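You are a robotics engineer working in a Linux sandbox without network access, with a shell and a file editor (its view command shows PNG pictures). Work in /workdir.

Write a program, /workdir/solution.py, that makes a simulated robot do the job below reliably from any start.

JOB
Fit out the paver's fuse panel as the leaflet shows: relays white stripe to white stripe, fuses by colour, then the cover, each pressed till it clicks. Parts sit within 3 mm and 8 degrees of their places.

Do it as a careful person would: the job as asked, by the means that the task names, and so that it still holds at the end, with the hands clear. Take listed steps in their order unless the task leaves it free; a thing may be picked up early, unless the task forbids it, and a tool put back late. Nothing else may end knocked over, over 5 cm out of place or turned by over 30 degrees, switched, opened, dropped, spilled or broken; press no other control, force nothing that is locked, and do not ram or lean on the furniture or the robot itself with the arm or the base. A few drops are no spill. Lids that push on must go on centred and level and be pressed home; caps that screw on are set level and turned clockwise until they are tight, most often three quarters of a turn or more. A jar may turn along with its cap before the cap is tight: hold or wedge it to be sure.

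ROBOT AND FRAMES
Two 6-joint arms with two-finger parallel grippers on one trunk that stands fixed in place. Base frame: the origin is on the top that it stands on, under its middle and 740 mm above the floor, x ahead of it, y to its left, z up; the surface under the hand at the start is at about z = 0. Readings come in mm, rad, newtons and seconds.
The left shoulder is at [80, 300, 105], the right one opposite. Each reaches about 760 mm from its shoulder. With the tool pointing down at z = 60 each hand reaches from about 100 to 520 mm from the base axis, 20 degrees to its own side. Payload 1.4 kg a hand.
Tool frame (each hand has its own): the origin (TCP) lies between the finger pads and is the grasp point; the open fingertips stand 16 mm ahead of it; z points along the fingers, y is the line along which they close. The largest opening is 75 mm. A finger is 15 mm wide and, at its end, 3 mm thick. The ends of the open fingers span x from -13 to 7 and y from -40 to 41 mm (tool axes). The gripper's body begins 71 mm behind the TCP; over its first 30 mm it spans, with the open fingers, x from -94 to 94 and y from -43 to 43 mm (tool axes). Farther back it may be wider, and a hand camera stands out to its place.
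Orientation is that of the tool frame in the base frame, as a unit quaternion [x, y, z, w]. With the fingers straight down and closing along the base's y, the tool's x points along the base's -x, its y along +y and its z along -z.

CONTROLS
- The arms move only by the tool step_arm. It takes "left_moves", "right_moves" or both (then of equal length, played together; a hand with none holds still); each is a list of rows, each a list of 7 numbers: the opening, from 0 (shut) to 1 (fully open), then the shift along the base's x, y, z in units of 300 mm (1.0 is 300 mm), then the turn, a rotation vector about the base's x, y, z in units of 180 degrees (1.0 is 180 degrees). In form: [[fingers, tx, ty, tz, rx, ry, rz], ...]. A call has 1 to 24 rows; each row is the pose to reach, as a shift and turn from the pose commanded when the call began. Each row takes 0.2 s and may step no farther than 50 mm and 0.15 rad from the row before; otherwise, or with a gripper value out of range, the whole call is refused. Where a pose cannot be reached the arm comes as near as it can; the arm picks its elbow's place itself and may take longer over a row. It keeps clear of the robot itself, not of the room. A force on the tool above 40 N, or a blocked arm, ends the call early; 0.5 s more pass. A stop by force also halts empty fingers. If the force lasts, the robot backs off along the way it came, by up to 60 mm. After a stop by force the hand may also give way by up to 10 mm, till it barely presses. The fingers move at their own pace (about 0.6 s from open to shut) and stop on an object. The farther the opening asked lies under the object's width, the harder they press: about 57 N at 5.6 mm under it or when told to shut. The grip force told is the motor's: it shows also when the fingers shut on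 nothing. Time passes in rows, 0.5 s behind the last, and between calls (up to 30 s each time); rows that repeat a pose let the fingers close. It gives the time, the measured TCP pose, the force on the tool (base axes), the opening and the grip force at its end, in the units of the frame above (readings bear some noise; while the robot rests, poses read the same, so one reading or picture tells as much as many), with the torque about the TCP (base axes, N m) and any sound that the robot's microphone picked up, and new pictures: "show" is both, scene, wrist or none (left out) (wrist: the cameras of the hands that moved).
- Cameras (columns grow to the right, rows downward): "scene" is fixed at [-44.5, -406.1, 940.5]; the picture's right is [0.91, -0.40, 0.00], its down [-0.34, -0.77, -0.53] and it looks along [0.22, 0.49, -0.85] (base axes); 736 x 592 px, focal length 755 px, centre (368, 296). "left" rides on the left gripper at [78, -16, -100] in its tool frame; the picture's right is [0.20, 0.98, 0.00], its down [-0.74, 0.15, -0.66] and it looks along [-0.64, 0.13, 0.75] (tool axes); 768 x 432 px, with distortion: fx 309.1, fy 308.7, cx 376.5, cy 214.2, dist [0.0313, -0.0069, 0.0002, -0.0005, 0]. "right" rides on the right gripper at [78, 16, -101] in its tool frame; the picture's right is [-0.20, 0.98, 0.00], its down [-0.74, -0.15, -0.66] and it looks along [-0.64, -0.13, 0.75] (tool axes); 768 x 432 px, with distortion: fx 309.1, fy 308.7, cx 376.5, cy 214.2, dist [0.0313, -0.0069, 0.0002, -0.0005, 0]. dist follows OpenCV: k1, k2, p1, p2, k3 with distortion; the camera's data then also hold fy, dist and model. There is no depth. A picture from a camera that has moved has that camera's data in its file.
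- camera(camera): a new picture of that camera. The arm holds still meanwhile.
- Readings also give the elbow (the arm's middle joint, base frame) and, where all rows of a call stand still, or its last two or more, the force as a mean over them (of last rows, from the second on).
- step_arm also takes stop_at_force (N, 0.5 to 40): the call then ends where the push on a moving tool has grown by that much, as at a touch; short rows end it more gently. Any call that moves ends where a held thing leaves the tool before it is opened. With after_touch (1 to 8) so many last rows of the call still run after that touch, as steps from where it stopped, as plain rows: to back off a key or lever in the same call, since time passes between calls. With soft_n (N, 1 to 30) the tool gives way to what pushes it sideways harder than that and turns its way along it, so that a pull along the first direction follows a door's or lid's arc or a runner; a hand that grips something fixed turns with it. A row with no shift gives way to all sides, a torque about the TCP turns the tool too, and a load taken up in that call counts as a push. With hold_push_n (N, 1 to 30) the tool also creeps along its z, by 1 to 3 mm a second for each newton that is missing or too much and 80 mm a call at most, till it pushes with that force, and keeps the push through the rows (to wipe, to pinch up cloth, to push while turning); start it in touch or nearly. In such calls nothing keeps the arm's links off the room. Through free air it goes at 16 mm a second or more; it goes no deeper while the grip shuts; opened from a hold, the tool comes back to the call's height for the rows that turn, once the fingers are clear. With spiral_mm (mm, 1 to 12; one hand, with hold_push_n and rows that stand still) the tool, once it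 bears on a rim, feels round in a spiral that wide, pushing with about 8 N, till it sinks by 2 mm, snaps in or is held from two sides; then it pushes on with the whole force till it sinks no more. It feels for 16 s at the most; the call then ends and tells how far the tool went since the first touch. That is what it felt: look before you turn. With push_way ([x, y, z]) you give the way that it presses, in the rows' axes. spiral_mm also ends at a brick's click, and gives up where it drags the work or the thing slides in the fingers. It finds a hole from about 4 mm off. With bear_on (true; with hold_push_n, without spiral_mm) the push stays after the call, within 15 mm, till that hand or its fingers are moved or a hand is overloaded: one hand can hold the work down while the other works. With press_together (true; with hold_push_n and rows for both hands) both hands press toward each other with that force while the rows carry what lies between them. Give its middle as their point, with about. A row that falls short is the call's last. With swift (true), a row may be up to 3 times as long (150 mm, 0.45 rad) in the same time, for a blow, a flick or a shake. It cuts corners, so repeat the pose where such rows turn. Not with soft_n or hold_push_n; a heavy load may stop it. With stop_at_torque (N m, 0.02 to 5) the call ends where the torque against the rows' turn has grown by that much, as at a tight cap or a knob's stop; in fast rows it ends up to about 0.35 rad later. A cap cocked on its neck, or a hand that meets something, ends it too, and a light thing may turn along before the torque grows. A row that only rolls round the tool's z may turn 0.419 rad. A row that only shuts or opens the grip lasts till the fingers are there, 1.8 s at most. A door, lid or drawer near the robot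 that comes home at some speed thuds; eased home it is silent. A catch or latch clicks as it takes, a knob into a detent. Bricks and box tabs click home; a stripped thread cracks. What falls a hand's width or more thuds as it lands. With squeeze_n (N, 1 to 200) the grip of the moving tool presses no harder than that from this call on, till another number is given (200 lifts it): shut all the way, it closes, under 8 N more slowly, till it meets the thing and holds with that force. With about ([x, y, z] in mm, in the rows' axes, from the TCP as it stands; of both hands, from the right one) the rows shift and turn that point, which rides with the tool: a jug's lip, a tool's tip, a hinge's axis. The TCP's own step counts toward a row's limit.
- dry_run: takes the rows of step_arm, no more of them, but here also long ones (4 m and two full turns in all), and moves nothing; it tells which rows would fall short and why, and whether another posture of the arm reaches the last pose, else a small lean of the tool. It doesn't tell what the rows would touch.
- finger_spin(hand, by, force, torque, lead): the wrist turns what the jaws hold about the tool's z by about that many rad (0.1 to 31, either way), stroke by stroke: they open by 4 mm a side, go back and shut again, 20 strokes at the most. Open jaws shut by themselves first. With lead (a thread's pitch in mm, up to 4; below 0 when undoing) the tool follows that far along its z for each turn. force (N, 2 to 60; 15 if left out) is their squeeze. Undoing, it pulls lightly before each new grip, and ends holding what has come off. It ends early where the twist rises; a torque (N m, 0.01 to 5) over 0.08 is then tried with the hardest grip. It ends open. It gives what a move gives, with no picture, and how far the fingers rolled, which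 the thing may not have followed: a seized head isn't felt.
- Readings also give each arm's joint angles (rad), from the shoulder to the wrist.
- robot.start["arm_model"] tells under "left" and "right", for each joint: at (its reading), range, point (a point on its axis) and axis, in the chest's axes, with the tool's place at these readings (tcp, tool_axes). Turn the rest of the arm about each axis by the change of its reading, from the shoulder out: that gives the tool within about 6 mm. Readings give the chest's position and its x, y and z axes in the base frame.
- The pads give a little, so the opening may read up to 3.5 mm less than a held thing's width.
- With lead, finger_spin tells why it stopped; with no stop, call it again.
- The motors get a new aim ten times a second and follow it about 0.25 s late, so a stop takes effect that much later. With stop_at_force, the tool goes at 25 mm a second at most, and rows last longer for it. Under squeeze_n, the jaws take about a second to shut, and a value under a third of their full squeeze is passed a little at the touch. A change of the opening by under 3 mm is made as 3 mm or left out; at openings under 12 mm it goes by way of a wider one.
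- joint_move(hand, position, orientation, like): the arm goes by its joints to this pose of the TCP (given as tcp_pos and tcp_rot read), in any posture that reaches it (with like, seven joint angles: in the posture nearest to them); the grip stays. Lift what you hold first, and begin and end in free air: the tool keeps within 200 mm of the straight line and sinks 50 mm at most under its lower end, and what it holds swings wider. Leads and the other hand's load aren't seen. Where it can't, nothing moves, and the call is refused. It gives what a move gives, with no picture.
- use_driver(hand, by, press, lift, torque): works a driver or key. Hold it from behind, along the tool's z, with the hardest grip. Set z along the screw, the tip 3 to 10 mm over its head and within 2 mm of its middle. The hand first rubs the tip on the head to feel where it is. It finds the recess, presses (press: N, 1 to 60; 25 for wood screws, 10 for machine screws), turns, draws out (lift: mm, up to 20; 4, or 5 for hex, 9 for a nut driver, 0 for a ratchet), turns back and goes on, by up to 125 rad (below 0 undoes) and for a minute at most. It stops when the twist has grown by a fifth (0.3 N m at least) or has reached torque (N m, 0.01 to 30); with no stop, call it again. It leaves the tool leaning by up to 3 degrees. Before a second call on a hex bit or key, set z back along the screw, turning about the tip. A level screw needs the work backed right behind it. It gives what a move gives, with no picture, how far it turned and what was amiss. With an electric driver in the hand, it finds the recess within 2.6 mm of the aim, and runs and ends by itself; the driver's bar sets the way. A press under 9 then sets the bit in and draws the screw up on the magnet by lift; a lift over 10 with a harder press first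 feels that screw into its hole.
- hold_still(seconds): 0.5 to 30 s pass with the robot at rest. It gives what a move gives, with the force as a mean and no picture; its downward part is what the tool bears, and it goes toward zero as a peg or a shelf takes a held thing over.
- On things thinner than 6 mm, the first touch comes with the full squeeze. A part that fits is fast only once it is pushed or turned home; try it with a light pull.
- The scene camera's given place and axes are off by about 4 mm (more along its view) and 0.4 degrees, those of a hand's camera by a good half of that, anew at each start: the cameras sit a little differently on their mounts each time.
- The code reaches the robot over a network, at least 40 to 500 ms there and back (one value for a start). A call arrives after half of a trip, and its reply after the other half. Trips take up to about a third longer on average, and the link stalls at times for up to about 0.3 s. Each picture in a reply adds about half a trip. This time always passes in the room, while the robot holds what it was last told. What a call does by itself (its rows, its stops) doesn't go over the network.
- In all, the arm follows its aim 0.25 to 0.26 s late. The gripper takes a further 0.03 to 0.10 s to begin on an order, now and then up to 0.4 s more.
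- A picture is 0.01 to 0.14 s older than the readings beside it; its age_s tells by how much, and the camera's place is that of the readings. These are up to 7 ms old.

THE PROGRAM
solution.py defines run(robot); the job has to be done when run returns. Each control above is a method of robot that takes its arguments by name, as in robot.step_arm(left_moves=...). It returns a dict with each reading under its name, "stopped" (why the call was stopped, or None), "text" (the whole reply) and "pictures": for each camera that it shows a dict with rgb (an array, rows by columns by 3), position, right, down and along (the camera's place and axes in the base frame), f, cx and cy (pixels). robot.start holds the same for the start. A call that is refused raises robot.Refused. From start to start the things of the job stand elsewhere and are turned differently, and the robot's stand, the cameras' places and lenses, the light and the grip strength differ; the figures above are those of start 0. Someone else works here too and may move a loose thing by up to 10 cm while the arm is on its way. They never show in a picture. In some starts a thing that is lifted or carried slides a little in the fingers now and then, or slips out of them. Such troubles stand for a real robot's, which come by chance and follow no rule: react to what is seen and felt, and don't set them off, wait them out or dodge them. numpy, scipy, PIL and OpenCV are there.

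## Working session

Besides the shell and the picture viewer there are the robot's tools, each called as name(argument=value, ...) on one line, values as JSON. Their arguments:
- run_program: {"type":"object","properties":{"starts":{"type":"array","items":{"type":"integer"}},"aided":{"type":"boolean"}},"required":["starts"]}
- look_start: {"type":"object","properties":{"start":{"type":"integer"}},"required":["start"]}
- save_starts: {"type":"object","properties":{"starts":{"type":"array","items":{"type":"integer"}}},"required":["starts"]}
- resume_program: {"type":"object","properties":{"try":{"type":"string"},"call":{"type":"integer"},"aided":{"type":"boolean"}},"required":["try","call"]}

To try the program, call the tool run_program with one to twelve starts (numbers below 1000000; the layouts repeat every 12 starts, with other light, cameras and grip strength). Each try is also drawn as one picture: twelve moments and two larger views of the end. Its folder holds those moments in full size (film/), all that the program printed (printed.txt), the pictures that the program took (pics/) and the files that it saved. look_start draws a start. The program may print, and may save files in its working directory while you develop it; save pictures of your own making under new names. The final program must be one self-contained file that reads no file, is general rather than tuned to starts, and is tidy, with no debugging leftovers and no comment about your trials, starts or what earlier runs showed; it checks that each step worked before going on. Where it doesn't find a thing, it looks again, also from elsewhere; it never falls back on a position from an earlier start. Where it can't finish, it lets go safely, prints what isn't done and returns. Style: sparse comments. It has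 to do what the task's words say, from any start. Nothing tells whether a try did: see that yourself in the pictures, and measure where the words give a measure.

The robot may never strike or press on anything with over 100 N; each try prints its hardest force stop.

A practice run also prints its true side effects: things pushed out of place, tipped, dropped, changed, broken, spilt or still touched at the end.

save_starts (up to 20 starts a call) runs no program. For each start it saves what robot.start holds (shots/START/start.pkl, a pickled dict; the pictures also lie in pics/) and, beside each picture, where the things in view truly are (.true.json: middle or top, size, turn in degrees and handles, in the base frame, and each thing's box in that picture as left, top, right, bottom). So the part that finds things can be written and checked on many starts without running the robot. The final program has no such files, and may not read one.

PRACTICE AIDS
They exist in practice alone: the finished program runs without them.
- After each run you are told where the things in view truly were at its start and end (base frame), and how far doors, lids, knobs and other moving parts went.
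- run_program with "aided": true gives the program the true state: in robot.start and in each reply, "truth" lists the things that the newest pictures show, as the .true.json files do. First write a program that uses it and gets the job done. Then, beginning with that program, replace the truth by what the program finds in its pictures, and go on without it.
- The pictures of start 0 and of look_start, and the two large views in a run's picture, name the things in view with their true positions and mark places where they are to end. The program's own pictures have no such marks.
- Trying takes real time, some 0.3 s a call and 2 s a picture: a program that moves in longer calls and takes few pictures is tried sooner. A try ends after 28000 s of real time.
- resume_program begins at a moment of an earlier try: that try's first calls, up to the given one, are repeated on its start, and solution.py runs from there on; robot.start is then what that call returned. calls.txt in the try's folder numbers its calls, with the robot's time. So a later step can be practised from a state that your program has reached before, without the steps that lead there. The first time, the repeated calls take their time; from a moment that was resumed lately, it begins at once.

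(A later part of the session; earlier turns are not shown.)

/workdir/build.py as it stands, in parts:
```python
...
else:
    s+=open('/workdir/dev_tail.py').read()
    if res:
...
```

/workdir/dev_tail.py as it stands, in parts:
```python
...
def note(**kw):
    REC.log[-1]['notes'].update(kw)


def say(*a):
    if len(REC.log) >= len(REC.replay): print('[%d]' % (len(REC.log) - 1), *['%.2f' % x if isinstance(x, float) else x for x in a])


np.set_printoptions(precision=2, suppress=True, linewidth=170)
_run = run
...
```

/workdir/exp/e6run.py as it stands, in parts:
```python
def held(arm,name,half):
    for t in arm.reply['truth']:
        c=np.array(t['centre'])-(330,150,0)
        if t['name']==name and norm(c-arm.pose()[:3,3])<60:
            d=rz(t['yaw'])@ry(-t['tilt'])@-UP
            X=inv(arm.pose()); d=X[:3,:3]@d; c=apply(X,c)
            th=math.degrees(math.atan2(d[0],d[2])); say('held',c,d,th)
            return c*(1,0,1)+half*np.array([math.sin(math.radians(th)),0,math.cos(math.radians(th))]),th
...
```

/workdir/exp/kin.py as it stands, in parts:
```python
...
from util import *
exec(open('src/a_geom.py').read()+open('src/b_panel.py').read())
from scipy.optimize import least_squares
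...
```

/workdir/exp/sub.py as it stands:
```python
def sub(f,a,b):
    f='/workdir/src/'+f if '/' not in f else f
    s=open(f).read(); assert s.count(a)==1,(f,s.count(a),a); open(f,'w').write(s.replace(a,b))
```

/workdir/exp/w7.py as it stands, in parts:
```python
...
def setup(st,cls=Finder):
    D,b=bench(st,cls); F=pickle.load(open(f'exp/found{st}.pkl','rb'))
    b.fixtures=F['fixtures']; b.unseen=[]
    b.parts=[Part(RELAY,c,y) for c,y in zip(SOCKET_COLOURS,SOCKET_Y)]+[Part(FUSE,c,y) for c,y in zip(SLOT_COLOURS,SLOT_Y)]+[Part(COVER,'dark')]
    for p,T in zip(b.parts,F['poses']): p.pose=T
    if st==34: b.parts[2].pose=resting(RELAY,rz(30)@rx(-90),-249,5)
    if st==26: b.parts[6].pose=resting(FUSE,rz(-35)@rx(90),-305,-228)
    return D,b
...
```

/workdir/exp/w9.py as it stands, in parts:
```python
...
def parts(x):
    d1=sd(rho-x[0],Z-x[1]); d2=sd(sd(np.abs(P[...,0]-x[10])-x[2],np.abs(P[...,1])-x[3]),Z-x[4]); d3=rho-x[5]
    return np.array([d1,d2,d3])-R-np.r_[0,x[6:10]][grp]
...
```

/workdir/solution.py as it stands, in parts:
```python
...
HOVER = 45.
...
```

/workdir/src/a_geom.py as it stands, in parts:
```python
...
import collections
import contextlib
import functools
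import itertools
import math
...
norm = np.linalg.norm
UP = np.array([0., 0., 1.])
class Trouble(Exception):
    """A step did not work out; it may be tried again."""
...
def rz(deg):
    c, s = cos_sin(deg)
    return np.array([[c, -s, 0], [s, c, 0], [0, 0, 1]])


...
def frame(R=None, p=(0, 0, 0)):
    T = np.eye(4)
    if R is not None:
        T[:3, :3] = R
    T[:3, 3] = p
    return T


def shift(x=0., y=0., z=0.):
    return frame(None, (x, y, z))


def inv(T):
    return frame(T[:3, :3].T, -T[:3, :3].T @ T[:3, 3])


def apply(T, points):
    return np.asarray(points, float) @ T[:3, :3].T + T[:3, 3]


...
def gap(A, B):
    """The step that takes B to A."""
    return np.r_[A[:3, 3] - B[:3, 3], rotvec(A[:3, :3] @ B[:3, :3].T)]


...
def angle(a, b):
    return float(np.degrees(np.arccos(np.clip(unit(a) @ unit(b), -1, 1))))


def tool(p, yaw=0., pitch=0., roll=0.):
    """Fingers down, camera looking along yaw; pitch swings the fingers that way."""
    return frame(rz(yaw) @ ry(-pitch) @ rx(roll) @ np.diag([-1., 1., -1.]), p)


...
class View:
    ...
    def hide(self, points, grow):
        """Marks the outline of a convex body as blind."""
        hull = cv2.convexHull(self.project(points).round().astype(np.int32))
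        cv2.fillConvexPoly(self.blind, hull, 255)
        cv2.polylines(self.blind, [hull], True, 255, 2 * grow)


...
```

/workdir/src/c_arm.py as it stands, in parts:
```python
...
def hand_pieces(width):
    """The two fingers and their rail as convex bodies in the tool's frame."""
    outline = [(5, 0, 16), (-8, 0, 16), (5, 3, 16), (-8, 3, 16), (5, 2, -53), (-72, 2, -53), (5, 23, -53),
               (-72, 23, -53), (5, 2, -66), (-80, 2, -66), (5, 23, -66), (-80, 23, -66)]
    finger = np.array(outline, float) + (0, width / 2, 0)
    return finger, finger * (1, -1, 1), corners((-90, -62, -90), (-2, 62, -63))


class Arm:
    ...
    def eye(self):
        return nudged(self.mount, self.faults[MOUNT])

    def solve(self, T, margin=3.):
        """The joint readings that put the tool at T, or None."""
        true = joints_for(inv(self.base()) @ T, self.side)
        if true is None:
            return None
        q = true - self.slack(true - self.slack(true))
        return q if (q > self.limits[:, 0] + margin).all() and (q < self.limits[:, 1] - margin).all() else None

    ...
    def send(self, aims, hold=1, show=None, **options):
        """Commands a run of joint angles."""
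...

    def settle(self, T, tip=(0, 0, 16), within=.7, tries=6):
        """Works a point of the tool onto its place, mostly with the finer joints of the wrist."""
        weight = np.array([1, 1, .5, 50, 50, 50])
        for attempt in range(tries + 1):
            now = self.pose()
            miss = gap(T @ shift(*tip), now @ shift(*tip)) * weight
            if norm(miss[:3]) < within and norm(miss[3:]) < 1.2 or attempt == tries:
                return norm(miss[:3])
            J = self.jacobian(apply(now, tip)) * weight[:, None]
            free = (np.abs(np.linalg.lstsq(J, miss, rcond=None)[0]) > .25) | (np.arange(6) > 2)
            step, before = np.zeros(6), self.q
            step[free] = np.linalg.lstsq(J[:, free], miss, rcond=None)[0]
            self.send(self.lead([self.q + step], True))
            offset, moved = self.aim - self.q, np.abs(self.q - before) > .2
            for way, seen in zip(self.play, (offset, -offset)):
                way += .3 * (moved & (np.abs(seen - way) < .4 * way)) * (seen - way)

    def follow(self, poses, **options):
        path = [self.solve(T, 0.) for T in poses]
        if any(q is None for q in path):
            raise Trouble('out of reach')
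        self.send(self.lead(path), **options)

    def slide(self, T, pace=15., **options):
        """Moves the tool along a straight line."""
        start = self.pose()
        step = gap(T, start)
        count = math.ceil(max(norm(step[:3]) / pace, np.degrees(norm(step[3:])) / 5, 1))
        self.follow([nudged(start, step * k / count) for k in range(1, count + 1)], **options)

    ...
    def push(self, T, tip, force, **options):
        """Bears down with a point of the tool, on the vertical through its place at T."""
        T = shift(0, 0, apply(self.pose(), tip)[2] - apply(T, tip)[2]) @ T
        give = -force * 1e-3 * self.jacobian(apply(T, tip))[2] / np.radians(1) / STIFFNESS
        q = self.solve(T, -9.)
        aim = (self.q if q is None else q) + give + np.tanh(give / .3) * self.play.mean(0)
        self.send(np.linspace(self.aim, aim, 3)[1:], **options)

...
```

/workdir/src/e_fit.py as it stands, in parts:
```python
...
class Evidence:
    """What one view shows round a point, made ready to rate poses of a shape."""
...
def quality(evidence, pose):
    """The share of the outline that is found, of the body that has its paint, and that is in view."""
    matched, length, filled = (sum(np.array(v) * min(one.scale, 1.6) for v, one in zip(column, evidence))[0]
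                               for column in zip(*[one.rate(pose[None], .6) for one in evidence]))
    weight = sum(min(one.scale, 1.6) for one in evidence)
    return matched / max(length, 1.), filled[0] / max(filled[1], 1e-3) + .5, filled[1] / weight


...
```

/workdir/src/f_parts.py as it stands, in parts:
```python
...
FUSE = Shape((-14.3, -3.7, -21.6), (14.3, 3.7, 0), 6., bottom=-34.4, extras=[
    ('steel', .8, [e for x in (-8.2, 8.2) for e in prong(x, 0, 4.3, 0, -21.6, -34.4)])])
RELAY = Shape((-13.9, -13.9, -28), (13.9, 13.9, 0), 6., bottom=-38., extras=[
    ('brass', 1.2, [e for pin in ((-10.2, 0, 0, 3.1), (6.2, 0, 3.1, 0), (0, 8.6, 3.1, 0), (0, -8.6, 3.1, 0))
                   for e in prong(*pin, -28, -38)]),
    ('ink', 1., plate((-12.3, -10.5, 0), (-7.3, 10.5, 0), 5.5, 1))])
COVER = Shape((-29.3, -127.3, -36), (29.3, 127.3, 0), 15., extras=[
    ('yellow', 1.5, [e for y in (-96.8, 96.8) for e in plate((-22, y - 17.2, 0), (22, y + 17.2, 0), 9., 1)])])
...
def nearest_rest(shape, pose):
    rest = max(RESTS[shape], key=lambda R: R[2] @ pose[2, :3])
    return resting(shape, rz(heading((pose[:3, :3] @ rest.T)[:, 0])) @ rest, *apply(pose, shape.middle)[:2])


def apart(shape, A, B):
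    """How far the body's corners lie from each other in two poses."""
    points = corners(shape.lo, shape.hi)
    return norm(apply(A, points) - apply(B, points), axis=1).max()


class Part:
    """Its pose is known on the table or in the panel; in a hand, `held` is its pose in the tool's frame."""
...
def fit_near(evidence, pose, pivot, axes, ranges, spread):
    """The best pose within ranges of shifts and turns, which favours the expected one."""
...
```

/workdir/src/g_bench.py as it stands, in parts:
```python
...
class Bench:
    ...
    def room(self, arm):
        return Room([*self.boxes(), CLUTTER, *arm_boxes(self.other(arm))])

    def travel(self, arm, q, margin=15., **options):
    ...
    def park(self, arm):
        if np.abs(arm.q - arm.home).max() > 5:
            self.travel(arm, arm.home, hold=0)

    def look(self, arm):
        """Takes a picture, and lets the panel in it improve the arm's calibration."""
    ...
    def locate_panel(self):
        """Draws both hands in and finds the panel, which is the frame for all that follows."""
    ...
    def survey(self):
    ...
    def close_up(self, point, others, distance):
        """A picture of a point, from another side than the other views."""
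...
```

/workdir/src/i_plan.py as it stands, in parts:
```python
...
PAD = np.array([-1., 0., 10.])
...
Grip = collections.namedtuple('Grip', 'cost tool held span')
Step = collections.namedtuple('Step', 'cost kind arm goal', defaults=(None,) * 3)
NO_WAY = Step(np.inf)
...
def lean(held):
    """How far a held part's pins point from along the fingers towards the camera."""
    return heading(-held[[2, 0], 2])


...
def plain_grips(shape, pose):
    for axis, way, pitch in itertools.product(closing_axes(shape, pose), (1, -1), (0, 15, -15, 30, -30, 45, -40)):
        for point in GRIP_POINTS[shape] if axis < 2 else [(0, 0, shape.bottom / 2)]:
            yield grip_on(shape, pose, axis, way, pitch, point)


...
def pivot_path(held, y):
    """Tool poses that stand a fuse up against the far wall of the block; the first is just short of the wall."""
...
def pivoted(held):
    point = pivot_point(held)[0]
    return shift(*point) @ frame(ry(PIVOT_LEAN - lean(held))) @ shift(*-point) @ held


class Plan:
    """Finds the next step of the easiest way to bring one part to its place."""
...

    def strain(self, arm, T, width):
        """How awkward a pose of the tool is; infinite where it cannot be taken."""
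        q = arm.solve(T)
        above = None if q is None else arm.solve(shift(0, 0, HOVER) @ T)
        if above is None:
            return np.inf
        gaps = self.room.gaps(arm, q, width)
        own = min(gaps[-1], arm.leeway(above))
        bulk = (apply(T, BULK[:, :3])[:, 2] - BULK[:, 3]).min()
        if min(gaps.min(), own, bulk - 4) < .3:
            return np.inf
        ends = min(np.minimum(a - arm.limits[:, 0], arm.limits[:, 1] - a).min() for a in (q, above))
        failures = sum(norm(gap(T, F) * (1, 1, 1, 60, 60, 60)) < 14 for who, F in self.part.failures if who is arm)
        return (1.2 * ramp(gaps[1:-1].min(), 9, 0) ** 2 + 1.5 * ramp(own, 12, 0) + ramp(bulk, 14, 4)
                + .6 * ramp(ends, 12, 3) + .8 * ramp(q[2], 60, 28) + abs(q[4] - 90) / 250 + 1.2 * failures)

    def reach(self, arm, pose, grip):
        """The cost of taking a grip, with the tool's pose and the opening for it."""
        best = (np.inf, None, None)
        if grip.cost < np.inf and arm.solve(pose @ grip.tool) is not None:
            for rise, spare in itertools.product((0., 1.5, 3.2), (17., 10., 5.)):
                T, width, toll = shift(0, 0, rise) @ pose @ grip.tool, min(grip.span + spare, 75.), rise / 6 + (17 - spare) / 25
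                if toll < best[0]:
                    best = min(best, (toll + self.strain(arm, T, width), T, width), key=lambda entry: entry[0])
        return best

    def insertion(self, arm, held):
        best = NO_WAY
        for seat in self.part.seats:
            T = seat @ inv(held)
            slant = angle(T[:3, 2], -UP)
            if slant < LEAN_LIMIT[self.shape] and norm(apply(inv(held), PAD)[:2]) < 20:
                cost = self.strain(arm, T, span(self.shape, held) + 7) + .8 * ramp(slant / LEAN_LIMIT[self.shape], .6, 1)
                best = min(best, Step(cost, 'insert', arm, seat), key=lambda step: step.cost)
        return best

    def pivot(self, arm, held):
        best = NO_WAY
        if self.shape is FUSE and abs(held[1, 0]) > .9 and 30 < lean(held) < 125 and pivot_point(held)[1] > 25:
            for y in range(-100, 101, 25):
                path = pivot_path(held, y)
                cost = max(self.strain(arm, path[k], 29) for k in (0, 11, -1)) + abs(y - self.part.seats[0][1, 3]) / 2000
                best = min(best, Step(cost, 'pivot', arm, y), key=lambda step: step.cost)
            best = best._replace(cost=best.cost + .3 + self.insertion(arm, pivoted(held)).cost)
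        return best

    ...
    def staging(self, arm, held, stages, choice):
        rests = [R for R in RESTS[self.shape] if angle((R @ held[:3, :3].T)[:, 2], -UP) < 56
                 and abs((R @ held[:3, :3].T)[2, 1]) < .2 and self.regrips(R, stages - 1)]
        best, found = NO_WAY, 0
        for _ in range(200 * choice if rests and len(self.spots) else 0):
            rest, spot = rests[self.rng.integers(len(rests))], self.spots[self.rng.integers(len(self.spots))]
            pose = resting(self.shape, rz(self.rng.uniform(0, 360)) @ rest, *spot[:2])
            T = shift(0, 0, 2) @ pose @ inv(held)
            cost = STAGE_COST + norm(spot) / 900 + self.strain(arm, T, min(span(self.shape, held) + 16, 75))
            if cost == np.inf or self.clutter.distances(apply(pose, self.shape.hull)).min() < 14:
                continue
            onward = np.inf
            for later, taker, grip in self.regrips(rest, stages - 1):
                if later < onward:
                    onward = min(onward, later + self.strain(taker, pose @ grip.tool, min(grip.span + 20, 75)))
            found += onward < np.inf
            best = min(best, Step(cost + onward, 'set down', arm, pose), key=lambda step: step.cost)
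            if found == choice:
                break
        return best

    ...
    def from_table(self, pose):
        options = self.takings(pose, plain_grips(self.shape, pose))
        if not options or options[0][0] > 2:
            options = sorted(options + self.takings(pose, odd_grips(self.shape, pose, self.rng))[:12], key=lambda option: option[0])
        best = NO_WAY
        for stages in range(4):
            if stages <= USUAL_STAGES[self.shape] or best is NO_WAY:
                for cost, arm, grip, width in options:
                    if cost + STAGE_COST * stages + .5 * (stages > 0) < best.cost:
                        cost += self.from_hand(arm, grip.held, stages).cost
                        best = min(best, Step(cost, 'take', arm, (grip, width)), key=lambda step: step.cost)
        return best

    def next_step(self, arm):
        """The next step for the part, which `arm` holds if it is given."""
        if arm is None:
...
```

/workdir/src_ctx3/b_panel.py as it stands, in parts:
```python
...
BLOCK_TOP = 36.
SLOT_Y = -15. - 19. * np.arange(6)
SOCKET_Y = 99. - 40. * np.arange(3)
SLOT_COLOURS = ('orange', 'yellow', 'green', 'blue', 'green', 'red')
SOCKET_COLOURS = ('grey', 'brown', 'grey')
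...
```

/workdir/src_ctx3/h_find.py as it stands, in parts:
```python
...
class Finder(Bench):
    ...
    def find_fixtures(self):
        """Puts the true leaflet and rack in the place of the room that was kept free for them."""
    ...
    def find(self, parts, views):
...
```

```bash
cd /workdir && cat exp/w2.py exp/w3.py; cat exp/e9run.py; ls runs/015_start27
```

```text
exec(open('/workdir/exp/v8.py').read())
def replay(n,st=0):
    log=loadlog(n,st); b=Finder(Fake(log)); b.stand=inv(shift(330,150,0))
    for a in b.arms: a.stand=b.stand
    L=b.arms[0]; out=[]
    global say
    _s=say; say=lambda *a: None
    for i,d in enumerate(log):
        if 'left' in d['pics'] and 'left_tcp_pos' in d and i>0:
            r=dict(d,pictures={'left':dict(d['pics']['left'],rgb=cv2.imdecode(d['pics']['left']['rgb'],1)[:,:,::-1])})
            L.aim=None; L.take(r)
            v=b.look(L) if len(L.sightings)<12 else L.view()
            v.i=i; v.truth=d.get('truth',[]); v.width=L.width; v.force=d['left_finger_force']; out.append(v)
    say=_s
    for v in out: v.pose=L.predict(v.q)[0]
    return b,L,out
if sys.argv[0].endswith('w2.py'):
    ims=[];lab=[]
    for n,idx in ((8,(27,28,31,34,36,40,44)),(12,(23,34,39,48,49,52,56,76,79,83,86))):
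        b,L,vs=replay(n); print(n,len(L.sightings),L.faults[MOUNT],[v.i for v in vs])
        for k in idx:
            v=min(vs,key=lambda v:abs(v.i-k)); im=np.ascontiguousarray(v.rgb[:,:,::-1]).copy()
            cs,_=cv2.findContours(v.blind,cv2.RETR_LIST,cv2.CHAIN_APPROX_NONE); cv2.drawContours(im,cs,-1,(0,255,255),1)
            ims.append(im[110:330,260:500]); lab.append('%d:%d'%(n,v.i))
    sheet(ims,6,'v/a.png',1.2,lab)
exec(open('/workdir/exp/w2.py').read())
def hold(shape,theta,pad,across=0):
    """part pose in tool: pad point (part frame) at tool (-1,0,10)"""
    R=ry(theta)@np.array([[0,1,0],[1,0,0],[0,0,-1.]])@rz(across)
    return frame(R,np.array([-1,0,10.])-R@np.array(pad,float))
def fit_held(v,hand,shape,colour,H,wide):
    v.blind[:]=0
    ev=[Evidence(v,shape,colour,apply(hand@H,shape.middle),25)]
    dx,dth=wide
    steps=np.array([(x,0,z,0,t,0) for x in np.arange(-dx,dx+.1,2) for z in np.arange(-dx,dx+.1,2) for t in np.arange(-dth,dth+.1,6)])
    seeds=varied(hand@H,apply(inv(H),(0,0,10)),hand[:3,:3],steps)
    order=np.argsort(-rating(ev,seeds,1.))[:3]
    fits=[refine(ev,s,(1.5,.5,1.5,.7,4,.7),(1.,.4,.25),hand[:3,:3],1.) for s in seeds[order]]
    P,r=max(fits,key=lambda f:f[1])
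    return P,ev
if sys.argv[0].endswith('w3.py'):
  ims=[];lab=[]
  for n,cases in ((8,[(i,FUSE,'yellow',hold(FUSE,90,(0,0,-1)),(6,12)) for i in (27,28,31)]+[(i,FUSE,'yellow',hold(FUSE,20,(0,0,-1)),(6,24)) for i in (34,35,44,45,46)]+[(i,RELAY,'brown',hold(RELAY,90,(0,0,-5)),(6,12)) for i in (68,69)]),
     (12,[(i,RELAY,'grey',hold(RELAY,-90,(0,0,-14),180),(8,12)) for i in (23,)]+[(i,RELAY,'grey',hold(RELAY,-45,(0,0,-11),180),(6,12)) for i in (34,38,39)]+[(i,RELAY,'grey',hold(RELAY,0,(0,0,-12),-90),(6,12)) for i in (48,49,54,55)]+[(i,COVER,'dark',hold(COVER,0,(0,0,-14)),(6,12)) for i in (76,77,85,93,94,95)])):
    b,L,vs=replay(n)
    for i,shape,colour,H,wide in cases:
        v=[v for v in vs if v.i==i][0]; hand=L.pose(v.q); t0=time.time()
        P,ev=fit_held(v,hand,shape,colour,H,wide)
        c=apply(P,(0,0,shape.bottom/2))
        ts=[t for t in v.truth if t['name'].endswith(NAMES[shape])]
        t=min(ts,key=lambda t:norm(np.array(t['centre'])-(330,150,0)-c))
        e=hand[:3,:3].T@(c-np.array(t['centre'])+(330,150,0))
        Hm=inv(hand)@P
        print(n,i,NAMES[shape],'err(tool)',e,'tilt %.1f true %s'%(angle(P[:3,2],UP),t.get('tilt')),'th %.1f'%heading(-Hm[[2,0],2]),Hm[:3,3],np.array(quality(ev,P)),'%.1fs'%(time.time()-t0))
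        ims.append(draw(v,shape,P,130 if shape is not COVER else 420,2 if shape is not COVER else 260/420)); lab.append(i)
  sheet(ims,6,'v/a.png',1,lab)
def run(robot):
    b=Bench(robot); L,R=b.arms
    for a in b.arms: a.reset()
    R.send(R.lead([R.solve(tool((260,-300,200),0,10))])); R.send(R.lead([R.home]))
    q0=joints_for(tool((260,150,150),-35,0),1)
    L.send([joints_for(tool((260,300,180),0,0),1),q0])
    rng=np.random.default_rng(0); out=[]
    start=chain(L.aim,1)[0]
    while len(out)<700:
        p=rng.uniform((-20,-120,5),(260,420,160))
        sw=heading(p-(60,300,0))
        T=tool(p,sw+rng.uniform(-118,118),rng.normal(0,25),rng.normal(0,15))
        q=joints_for(T,1)
        if q is None or (q<L.limits[:,0]+2).any() or (q>L.limits[:,1]-2).any(): continue
        qs=q0+(q-q0)*(np.linspace(0,1,25)[1:]**.6)[:,None]
        steps=[gap(chain(a,1)[0],start) for a in qs]
        if max(norm(s[3:]) for s in steps)>2.9: continue
        op=float(rng.choice([0,1]))
        try: r=robot.dry_run(left_moves=[[op,*map(float,s[:3]/300),*map(float,s[3:]/np.pi)] for s in steps])
        except robot.Refused: continue
        out.append((qs,op,r['text']))
    pickle.dump(out,open('dry.pkl','wb'))
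    say(out[0][2])
calls.txt
film
film.png
log.pkl
pics
printed.txt
say.txt
solution.py
```

```bash
cd /workdir && cat > exp/x1.py <<'EOF'
exec(open('/workdir/exp/w7.py').read())
D,b=setup(27); p=b.parts[3]; P=Plan(b,p)
g=[g for g in plain_grips(FUSE,p.pose) if abs(g.held[1,0])>.9 and 80<lean(g.held)<100][0]
for arm in b.arms:
  for y in (-100,-50,0,50,100):
    path=pivot_path(g.held,y)
    for k in (0,11,-1):
        T=path[k]; q=arm.solve(T); ab=arm.solve(shift(0,0,HOVER)@T)
        if q is None: print(arm.name,y,k,'noq'); continue
        gaps=P.room.gaps(arm,q,29)
        print(arm.name,y,k,q.round(),ab is not None,gaps.min().round(1),gaps.argmin(),len(gaps),(apply(T, BULK[:, :3])[:, 2] - BULK[:, 3]).min().round(1),P.strain(arm,T,29))
print(np.degrees(b.robot.start['arm_model']['left']['range']))
EOF
python3 exp/x1.py
```

```text
left -100 0 [ 37.   7. 119.  15.  84.  -6.] True 23.9 3 27 62.7 0.022292234544341226
left -100 11 [ 36.   0. 124.  17.  84.  -7.] True 16.8 3 27 73.4 0.024336276166207996
left -100 -1 [38. 36. 69. 76. 90. -7.] False 19.6 3 27 134.6 inf
left -50 0 [ 28.   9. 116.  17.  79. -13.] True 23.9 3 27 62.7 0.04298116333950907
left -50 11 [ 27.   3. 121.  19.  78. -14.] True 16.8 3 27 73.4 0.04664053086333678
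left -50 -1 [ 32.  39.  65.  78.  90. -13.] False 19.6 3 27 134.6 inf
left 0 0 [ 21.  13. 112.  19.  75. -19.] True 23.9 3 27 62.7 0.061494601427114444
left 0 11 [ 19.   7. 116.  21.  73. -21.] True 16.8 3 27 73.4 0.06621753900640255
left 0 -1 [ 26.  43.  58.  80.  90. -19.] False 19.6 3 27 134.6 inf
left 50 0 [ 14.  18. 105.  23.  71. -25.] True 23.9 3 27 62.7 0.07739769733182203
left 50 11 [ 12.  13. 109.  24.  69. -27.] True 16.8 3 27 73.4 0.08263751096837735
left 50 -1 noq
left 100 0 [  8.  24.  96.  27.  67. -30.] True 23.9 3 27 62.7 0.09066932211321091
left 100 11 [  5.  19. 100.  29.  66. -33.] True 16.8 3 27 73.4 0.09600138311822104
left 100 -1 noq
right -100 0 noq
right -100 11 noq
right -100 -1 noq
right -50 0 noq
right -50 11 noq
right -50 -1 noq
right 0 0 noq
right 0 11 noq
right 0 -1 noq
right 50 0 noq
right 50 11 noq
right 50 -1 noq
right 100 0 noq
right 100 11 noq
right 100 -1 noq
[[-148.  173.]
 [ -88.  118.]
 [   0.    0.]
 [   2.  175.]
 [ -88.   88.]
 [   2.  178.]
 [-118.  118.]]
```

```bash
cd /workdir && cp -r src src_ctx4 && python3 - <<'EOF'
exec(open('exp/sub.py').read())
sub('a_geom.py','import contextlib\n','import contextlib\nimport copy\n')
sub('a_geom.py','def inv(T):','''def raised(T, height):
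    return shift(0, 0, height) @ T


def inv(T):''')
sub('i_plan.py','def strain(self, arm, T, width):','def strain(self, arm, T, width, hover=HOVER):')
sub('i_plan.py','arm.solve(shift(0, 0, HOVER) @ T)','arm.solve(raised(T, hover))')
sub('i_plan.py','''                cost = max(self.strain(arm, path[k], 29) for k in (0, 11, -1)) + abs(y - self.part.seats[0][1, 3]) / 2000
''','''                cost = max(self.strain(arm, path[k], 29, hover) for k, hover in ((0, HOVER), (11, 0), (-1, 0)))
                cost += abs(y - self.part.seats[0][1, 3]) / 2000
''')
sub('i_plan.py','shift(0, 0, rise) @ pose @ grip.tool','raised(pose @ grip.tool, rise)')
sub('i_plan.py','T = shift(0, 0, 2) @ pose @ inv(held)','T = raised(pose @ inv(held), 2)')
sub('c_arm.py','''    def settle(self, T, tip=(0, 0, 16), within=.7, tries=6):''','''    def settle(self, T, tip=(0, 0, 16), within=.7, tries=6, lever=50.):''')
sub('c_arm.py','weight = np.array([1, 1, .5, 50, 50, 50])','weight = np.array([1, 1, .5, 50, 50, lever])')
sub('c_arm.py','path = [self.solve(T, 0.) for T in poses]','path = [self.solve(T, -15.) for T in poses]')
sub('c_arm.py','T = shift(0, 0, apply(self.pose(), tip)[2] - apply(T, tip)[2]) @ T','T = raised(T, apply(self.pose(), tip)[2] - apply(T, tip)[2])')
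EOF
cat > src/j_work.py <<'EOF'


# ---------------------------------------------------------------- the work

# Heights over its seat at which a part meets the panel, and under which it has entered.
MOUTH = {FUSE: 12.4, RELAY: 10., COVER: 8.}
ENTERED = {FUSE: 10.9, RELAY: 8.8, COVER: 4.5}
PUSHES = {FUSE: (4, 8, 11, 14, 17, 20), RELAY: (5, 10, 15, 19, 23, 27, 31), COVER: (4, 9, 13, 17, 21, 25, 29)}
FEELS = [(0, 0), (0, 0), (0, 1.3), (0, -1.3), (1.3, 0), (-1.3, 0)]


def spaced(reach, step):
    return step * np.arange(-(reach // step), reach // step + 1)


class Fitter(Finder):
    """Carries out the steps, and checks each of them."""

    def holder(self, part):
        return next((arm for arm in self.arms if arm.part is part), None)

    def search(self, part):
        """Looks for a part round where it was last known, then all over the table."""
        first = len(self.views)
        for distance in (200, 240, 280) if part.near is not None else ():
            with contextlib.suppress(Trouble):
                self.close_up(part.near, self.views[first:], distance)
            if len(self.views) > first + 1:
                self.find([part], self.views[first:])
            if part.pose is not None:
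                return
        self.survey()
        self.find([part], self.views[first:])
        if part.pose is None:
            raise Trouble('it is nowhere to be seen')

    def recheck(self, part, view):
        """Updates the pose of a part that should lie where it did; gives how far it has changed."""
        shape, before = part.shape, part.pose
        evidence = [Evidence(view, shape, part.colour, part.middle(), 25)]
        odd, turn = apart(shape, before, nearest_rest(shape, before)) > 1, 200 / shape.radius
        pose = fit_near(evidence, before, shape.middle, np.eye(3), [spaced(6, 3)] * 2 + [[0]] * 3 + [spaced(2 * turn, turn)],
                        (1.5, 1.5, odd, 2 * odd, 2 * odd, turn / 3))
        outline, filled, shown = quality(evidence, pose)
        say('recheck', part.name, apart(shape, before, pose), np.array([outline, filled, shown]), audit(part, pose))
        note(fit=(part.name, pose))
        if shown > .25 and (outline < .4 or filled < .45):
            part.near, part.pose = part.middle(), None
            return np.inf
        part.pose = pose if shown > .25 else before
        return apart(shape, before, part.pose)

    def measure(self, arm, swing=12., touching=False):
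        """Updates how a part lies between the fingers; gives how far that has changed."""
        part, shape, before = arm.part, arm.part.shape, arm.part.held
        view = copy.copy(arm.view() if touching else self.look(arm))
        view.blind, hand, turn = np.zeros_like(view.blind), arm.pose(), min(6., 200 / shape.radius)
        view.hide(apply(hand, hand_pieces(0)[2]), 2)
        evidence = [Evidence(view, shape, part.colour, apply(hand @ before, shape.middle), 40)]
        for reach, swing in ((6, swing), (15, 60)):
            shifts = spaced(reach, reach / 3)
            pose = fit_near(evidence, hand @ before, apply(inv(before), PAD), hand[:3, :3],
                            [shifts, [0], shifts, [0], spaced(swing, turn), [0]], (1.5, .5, 1.5, .7, turn / 1.5, .7))
            outline, filled, shown = quality(evidence, pose)
            say('measure', part.name, apart(shape, before, inv(hand) @ pose), 'lean', lean(inv(hand) @ pose), (inv(hand) @ pose)[:3, 3], np.array([outline, filled, shown]), audit(part, pose))
            note(fit=(part.name, pose))
            if outline > .45 and filled > .5:
                break
        if outline > .3:
            part.held = inv(hand) @ pose
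        return apart(shape, before, part.held)

    def hover(self, arm, T):
        self.travel(arm, arm.solve(raised(T, HOVER), 1.), hold=3, show='wrist')

    def carry(self, arm, T):
        """Brings the held part over a pose of the tool; tells whether it has stayed as it was in the fingers."""
        self.hover(arm, T)
        return self.measure(arm) < 5

    def descend(self, arm, T, heights, tip=(0, 0, 16), **options):
        for height in heights:
            goal = raised(T, height)
            arm.slide(goal, 8.)
            if apply(arm.pose(), tip)[2] - apply(goal, tip)[2] > 6:
                raise Trouble('something is in the way')
            arm.settle(goal, tip, **options)
            say('  down', height, gap(arm.pose() @ shift(*tip), goal @ shift(*tip)) * [1, 1, 1, 57, 57, 57])

    def rise(self, arm, **options):
        arm.slide(raised(arm.pose(), HOVER), 10., **options)

    def release(self, arm, pose, spare):
        part = arm.part
        part.pose, part.held, arm.part = pose, None, None
        arm.grip(min(arm.width + spare, 75.))

    def take(self, part, arm, goal):
        grip, opening = goal
        arm.opening = opening / 75
        self.hover(arm, part.pose @ grip.tool)
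        if self.recheck(part, self.look(arm)) > 6:
            return
        T = part.pose @ grip.tool
        self.descend(arm, T, (26, 13, 0), within=1., tries=3)
        held = inv(arm.pose()) @ part.pose
        arm.grip(0, 6)
        say('gripped', arm.width, grip.span)
        if not -4 < arm.width - grip.span < 2.5:
            arm.grip(opening)
            raise Trouble('the fingers missed it')
        part.pose, part.held, arm.part = None, shift(*(held[:3, 3] - grip.held[:3, 3]) * (1, 0, 1) * (norm(held[:3, 3] - grip.held[:3, 3]) < 8)) @ grip.held, part
        self.rise(arm, hold=3, show='wrist')
        self.measure(arm)

    def set_down(self, part, arm, pose):
        if self.carry(arm, pose @ inv(part.held)):
            T, middle = pose @ inv(part.held), apply(part.held, part.shape.middle)
            self.descend(arm, T, (15, 4), middle, within=1.5, tries=2)
            arm.slide(raised(T, -1.5), 2.)
            self.release(arm, nearest_rest(part.shape, arm.pose() @ part.held), 16)
            self.rise(arm)

    def pivot(self, part, arm, y):
        if self.carry(arm, pivot_path(part.held, y)[0]):
            path = pivot_path(part.held, y)
            self.descend(arm, path[0], (0,), apply(part.held, (0, 0, FUSE.bottom)), within=1.5, tries=2)
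            arm.grip(0, squeeze=2)
            arm.follow(path[1:])
            arm.grip(0)
            part.held = pivoted(part.held)
            arm.slide(shift(4, 0, HOVER) @ arm.pose(), 10., hold=3, show='wrist')
            self.measure(arm, 24.)

    def bear_down(self, arm, T, tip, forces):
        """Pushes harder and harder till there is a click; tells whether there was one."""
        clicks = arm.clicks
        with contextlib.suppress(Trouble):
            for force in forces:
                arm.push(T, tip, force, hold=2)
                say('  push', force, gap(arm.pose() @ shift(*tip), T @ shift(*tip)) * [1, 1, 1, 57, 57, 57], arm.reply.get('heard'))
                if arm.clicks > clicks:
                    break
        arm.push(T, tip, 1.)
        return arm.clicks > clicks

    def insert(self, part, arm, seat):
        shape, mouth = part.shape, MOUTH[part.shape]
        if not self.carry(arm, seat @ inv(part.held)):
            return
        lever, tips = max(50., 1.6 * shape.radius), (0, 0, shape.bottom)
        for feel in FEELS:
            for again in (False, True):
                T, tip = shift(*feel) @ seat @ inv(part.held), apply(part.held, tips)
                self.descend(arm, T, (mouth + 3.5,) if again else (mouth + 18, mouth + 4), tip, within=.5 if again else 1., tries=6 if again else 2, lever=lever)
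                if not again:
                    arm.send([], 2, 'wrist')
                    if self.measure(arm) > 5:
                        return self.rise(arm)
            clicks = arm.clicks
            arm.slide(raised(T, mouth - 4), 2.)
            if arm.clicks > clicks or self.bear_down(arm, T, tip, PUSHES[shape]):
                part.fitted = True
            else:
                self.measure(arm, touching=True)
            miss = gap(arm.pose() @ part.held, seat)
            say('inserted', part.fitted, miss * [1, 1, 1, 57, 57, 57])
            if part.fitted or miss[2] < ENTERED[shape] and norm(miss[:2]) < 4:
                self.release(arm, seat, 17 if shape is COVER else 8)
                self.rise(arm, hold=3, show='wrist')
                return self.inspect(part, self.look(arm))
            arm.slide(raised(arm.pose(), 12), 4.)
        raise Trouble('it will not go in')

    def inspect(self, part, view):
        """Sees how a part that has been let go stands in its place."""
        shape, seat = part.shape, part.pose
        evidence = [Evidence(view, shape, part.colour, part.middle(), 25, BLOCK_TOP * (shape is not COVER))]
        pose = fit_near(evidence, seat, shape.middle, np.eye(3), [[0], [0], np.arange(0, 13, 2), [0], [0], [0]], (.3, .3, 1, .5, .5, .3))
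        say('inspect', part.name, gap(pose, seat) * [1, 1, 1, 57, 57, 57], np.array(quality(evidence, pose)), audit(part, pose))
        note(fit=(part.name, pose))

    def press(self, part):
        """Presses a part that stands in its place home with the shut fingers."""
        raise Trouble('no press')

    def recover(self, arm):
        """Finds out whether a hand still has its part, and gets it into free air."""
        part = arm.part
        if part:
            with contextlib.suppress(Trouble):
                arm.grip(0)
            if arm.width < min(part.shape.hi - part.shape.foot) - 4:
                part.near, part.held, arm.part = arm.pose()[:3, 3] * (1, 1, 0), None, None
        if arm.pose()[2, 3] < 100:
            with contextlib.suppress(Trouble):
                self.rise(arm)

    def work_on(self, part):
        """Takes step after step with one part, till it is fitted or has given trouble too often."""
        troubles = 0
        for _ in range(24):
            if part.fitted or troubles > 3:
                break
            step = NO_WAY
            try:
                if part.pose is None and part.held is None:
                    self.search(part)
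                step = Plan(self, part).next_step(self.holder(part))
                if step.kind is None:
                    raise Trouble('there is no way to bring it to its place')
                say('==', part.name, step.kind, step.arm.name, float(step.cost), step.tool[:3, 3], angle(step.tool[:3, 2], -UP))
                getattr(self, step.kind)(part, step.arm, step.goal)
            except Trouble as trouble:
                print(f'{part.name}: {trouble}')
                troubles += 1
                if step.kind:
                    part.failures.append((step.arm, step.tool))
                    self.recover(step.arm)

    def do_job(self):
        self.locate_panel()
        self.survey()
        self.find_fixtures()
        self.find(self.parts, self.views)
        for part in self.parts:
            say('found', part.name, part.pose is not None and (part.middle(), audit(part, part.pose)))
            pass
        for shape in (RELAY, FUSE, COVER):
            for part in self.parts:
                if part.shape is shape:
                    self.work_on(part)


def run(robot):
    fitter = Fitter(robot)
    fitter.parts = ([Part(RELAY, *place) for place in zip(SOCKET_COLOURS, SOCKET_Y)]
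                    + [Part(FUSE, *place) for place in zip(SLOT_COLOURS, SLOT_Y)] + [Part(COVER, 'dark')])
    note(fitter=watch(fitter))
    try:
        fitter.do_job()
    except Trouble as trouble:
        print(trouble)
    for arm in fitter.arms:
        fitter.park(arm)
    missing = [part.name for part in fitter.parts if not part.fitted]
    print('Not fitted: ' + ', '.join(missing) if missing else 'The panel is fitted out.')
EOF
python3 - <<'EOF'
exec(open('/workdir/exp/sub.py').read())
sub('i_plan.py',"'cost kind arm goal', defaults=(None,) * 3)","'cost kind arm tool goal', defaults=(None,) * 4)")
sub('i_plan.py',"Step(cost, 'insert', arm, seat)","Step(cost, 'insert', arm, T, seat)")
sub('i_plan.py',"Step(cost, 'pivot', arm, y)","Step(cost, 'pivot', arm, path[0], y)")
sub('i_plan.py',"Step(cost + onward, 'set down', arm, pose)","Step(cost + onward, 'set_down', arm, T, pose)")
sub('i_plan.py',"Step(cost, 'take', arm, (grip, width))","Step(cost, 'take', arm, pose @ grip.tool, (grip, width))")
sub('/workdir/exp/w7.py',"'set down'","'set_down'")
sub('/workdir/dev_tail.py',"np.set_printoptions(","""def watch(f):
    global FITTER
    FITTER = f


def audit(part, pose):
    truth = REC.log[-1].get('truth')
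    if not truth: return ''
    guess = inv(FITTER.stand)
    known = [shift(330, y, 0) for y in (150, 50, 0, -50)] + [frame(rz(-45 * s), (410, 155 * s, 0)) for s in (1, -1)]
    W = min(known, key=lambda T: norm(T[:3, 3] - guess[:3, 3]))
    c = apply(W @ pose, (0, 0, part.shape.bottom / 2))
    ts = [t for t in truth if t['name'].endswith(part.name)]
    if not ts: return 'unseen'
    t = min(ts, key=lambda t: norm(t['centre'] - c))
    return 'err %s tilt %.0f/%s' % (((c - t['centre']) @ W[:3, :3]).round(1), angle(pose[:3, 2], UP), t.get('tilt'))


np.set_printoptions(""")
EOF
export OMP_NUM_THREADS=1 OPENBLAS_NUM_THREADS=1; python3 exp/w7.py 27; python3 build.py dev
```

```text
--- layout 3
 grey relay   5.3  3s L(ax0 th-90 tilt0 sp17) dn(-110,40) L(ax0 th-45 tilt45 sp17) dn(-170,160) L(ax0 th15 tilt15 sp17) ins 1.1
 brown relay  3.9  1s L(ax0 th-45 tilt45 sp17) dn(-140,10) L(ax0 th-0 tilt0 sp17) ins 1.1
 grey relay   3.3  0s L(ax0 th-45 tilt45 sp17) dn(-110,160) L(ax0 th-0 tilt0 sp17) ins 0.8
 orange fuse  4.9  7s L(ax0 th-113 tilt23 sp17) dn(-110,40) L(ax0 th90 tilt0 sp17) pv-100 ins 0.1
 yellow fuse  0.7  0s L(ax0 th90 tilt0 sp17) pv-100 ins 0.3
 green fuse   0.7  0s L(ax0 th90 tilt0 sp17) pv-100 ins 0.3
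 blue fuse    1.1  1s L(ax0 th75 tilt15 sp17) pv-100 ins 0.2
 green fuse   5.4  8s L(ax2 th-30 tilt0 sp17) dn(-110,40) L(ax0 th90 tilt0 sp17) pv-100 ins 0.3
 red fuse     2.8  1s R(ax0 th90 tilt0 sp17) dn(40,-230) L(ax0 th90 tilt0 sp17) pv-100 ins 0.3
 cover        2.8  0s L(ax0 th45 tilt45 sp16) dn(-170,70) L(ax0 th-0 tilt0 sp16) ins 0.1
1905 lines
```

run_program(starts=[0], aided=true)

```text
start 0: the program ran to its end; ended at 2682 s after 1729 calls; force stops 0; side effects: none; picture: runs/018_start0/film.png
truly, at the start (base frame, mm): orange fuse middle [333.0, -101.0, 4.0], turned 75.0 degrees; yellow fuse middle [88.0, 98.0, 4.0], turned 103.0 degrees; green fuse middle [171.0, 84.0, 4.0], turned 107.0 degrees; blue fuse middle [198.0, -138.0, 22.0], turned 61.0 degrees; green fuse middle [81.0, 10.0, 4.0], turned -13.0 degrees; red fuse middle [124.0, -186.0, 4.0], turned 117.0 degrees; grey relay middle [232.0, 326.0, 14.0], turned -12.0 degrees; brown relay middle [219.0, 159.0, 14.0], turned 79.0 degrees; grey relay middle [135.0, 174.0, 14.0], turned 84.0 degrees; fuse panel cover middle [240.0, 436.0, 18.0], turned 8.0 degrees; terminals box middle [665.0, -330.0, 30.0], turned -95.0 degrees; fuse panel leaflet middle [534.0, -21.0, 133.0], turned -96.0 degrees; contact cleaner can middle [665.0, 650.0, 99.0], turned -70.0 degrees
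truly, at the end (base frame, mm): orange fuse middle [223.0, 168.0, 4.0], turned 61.0 degrees; yellow fuse middle [286.0, 125.0, 14.0], turned 88.0 degrees; blue fuse middle [198.0, -138.0, 22.0], turned 61.0 degrees; fuse panel cover middle [330.0, 150.0, 46.0], turned -90.0 degrees
[1727]   way round 914.93 [915. 915. 457.]
[1727] inspect cover [-0.34  0.95 -3.   -1.08 -0.29  0.06] [0.99 0.74 0.64] err [-0.2  0.6 -3. ] tilt 1/0
Not fitted: orange fuse, yellow fuse, green fuse, blue fuse, green fuse, red fuse

calls 1730 pics 272 cpu 175
```

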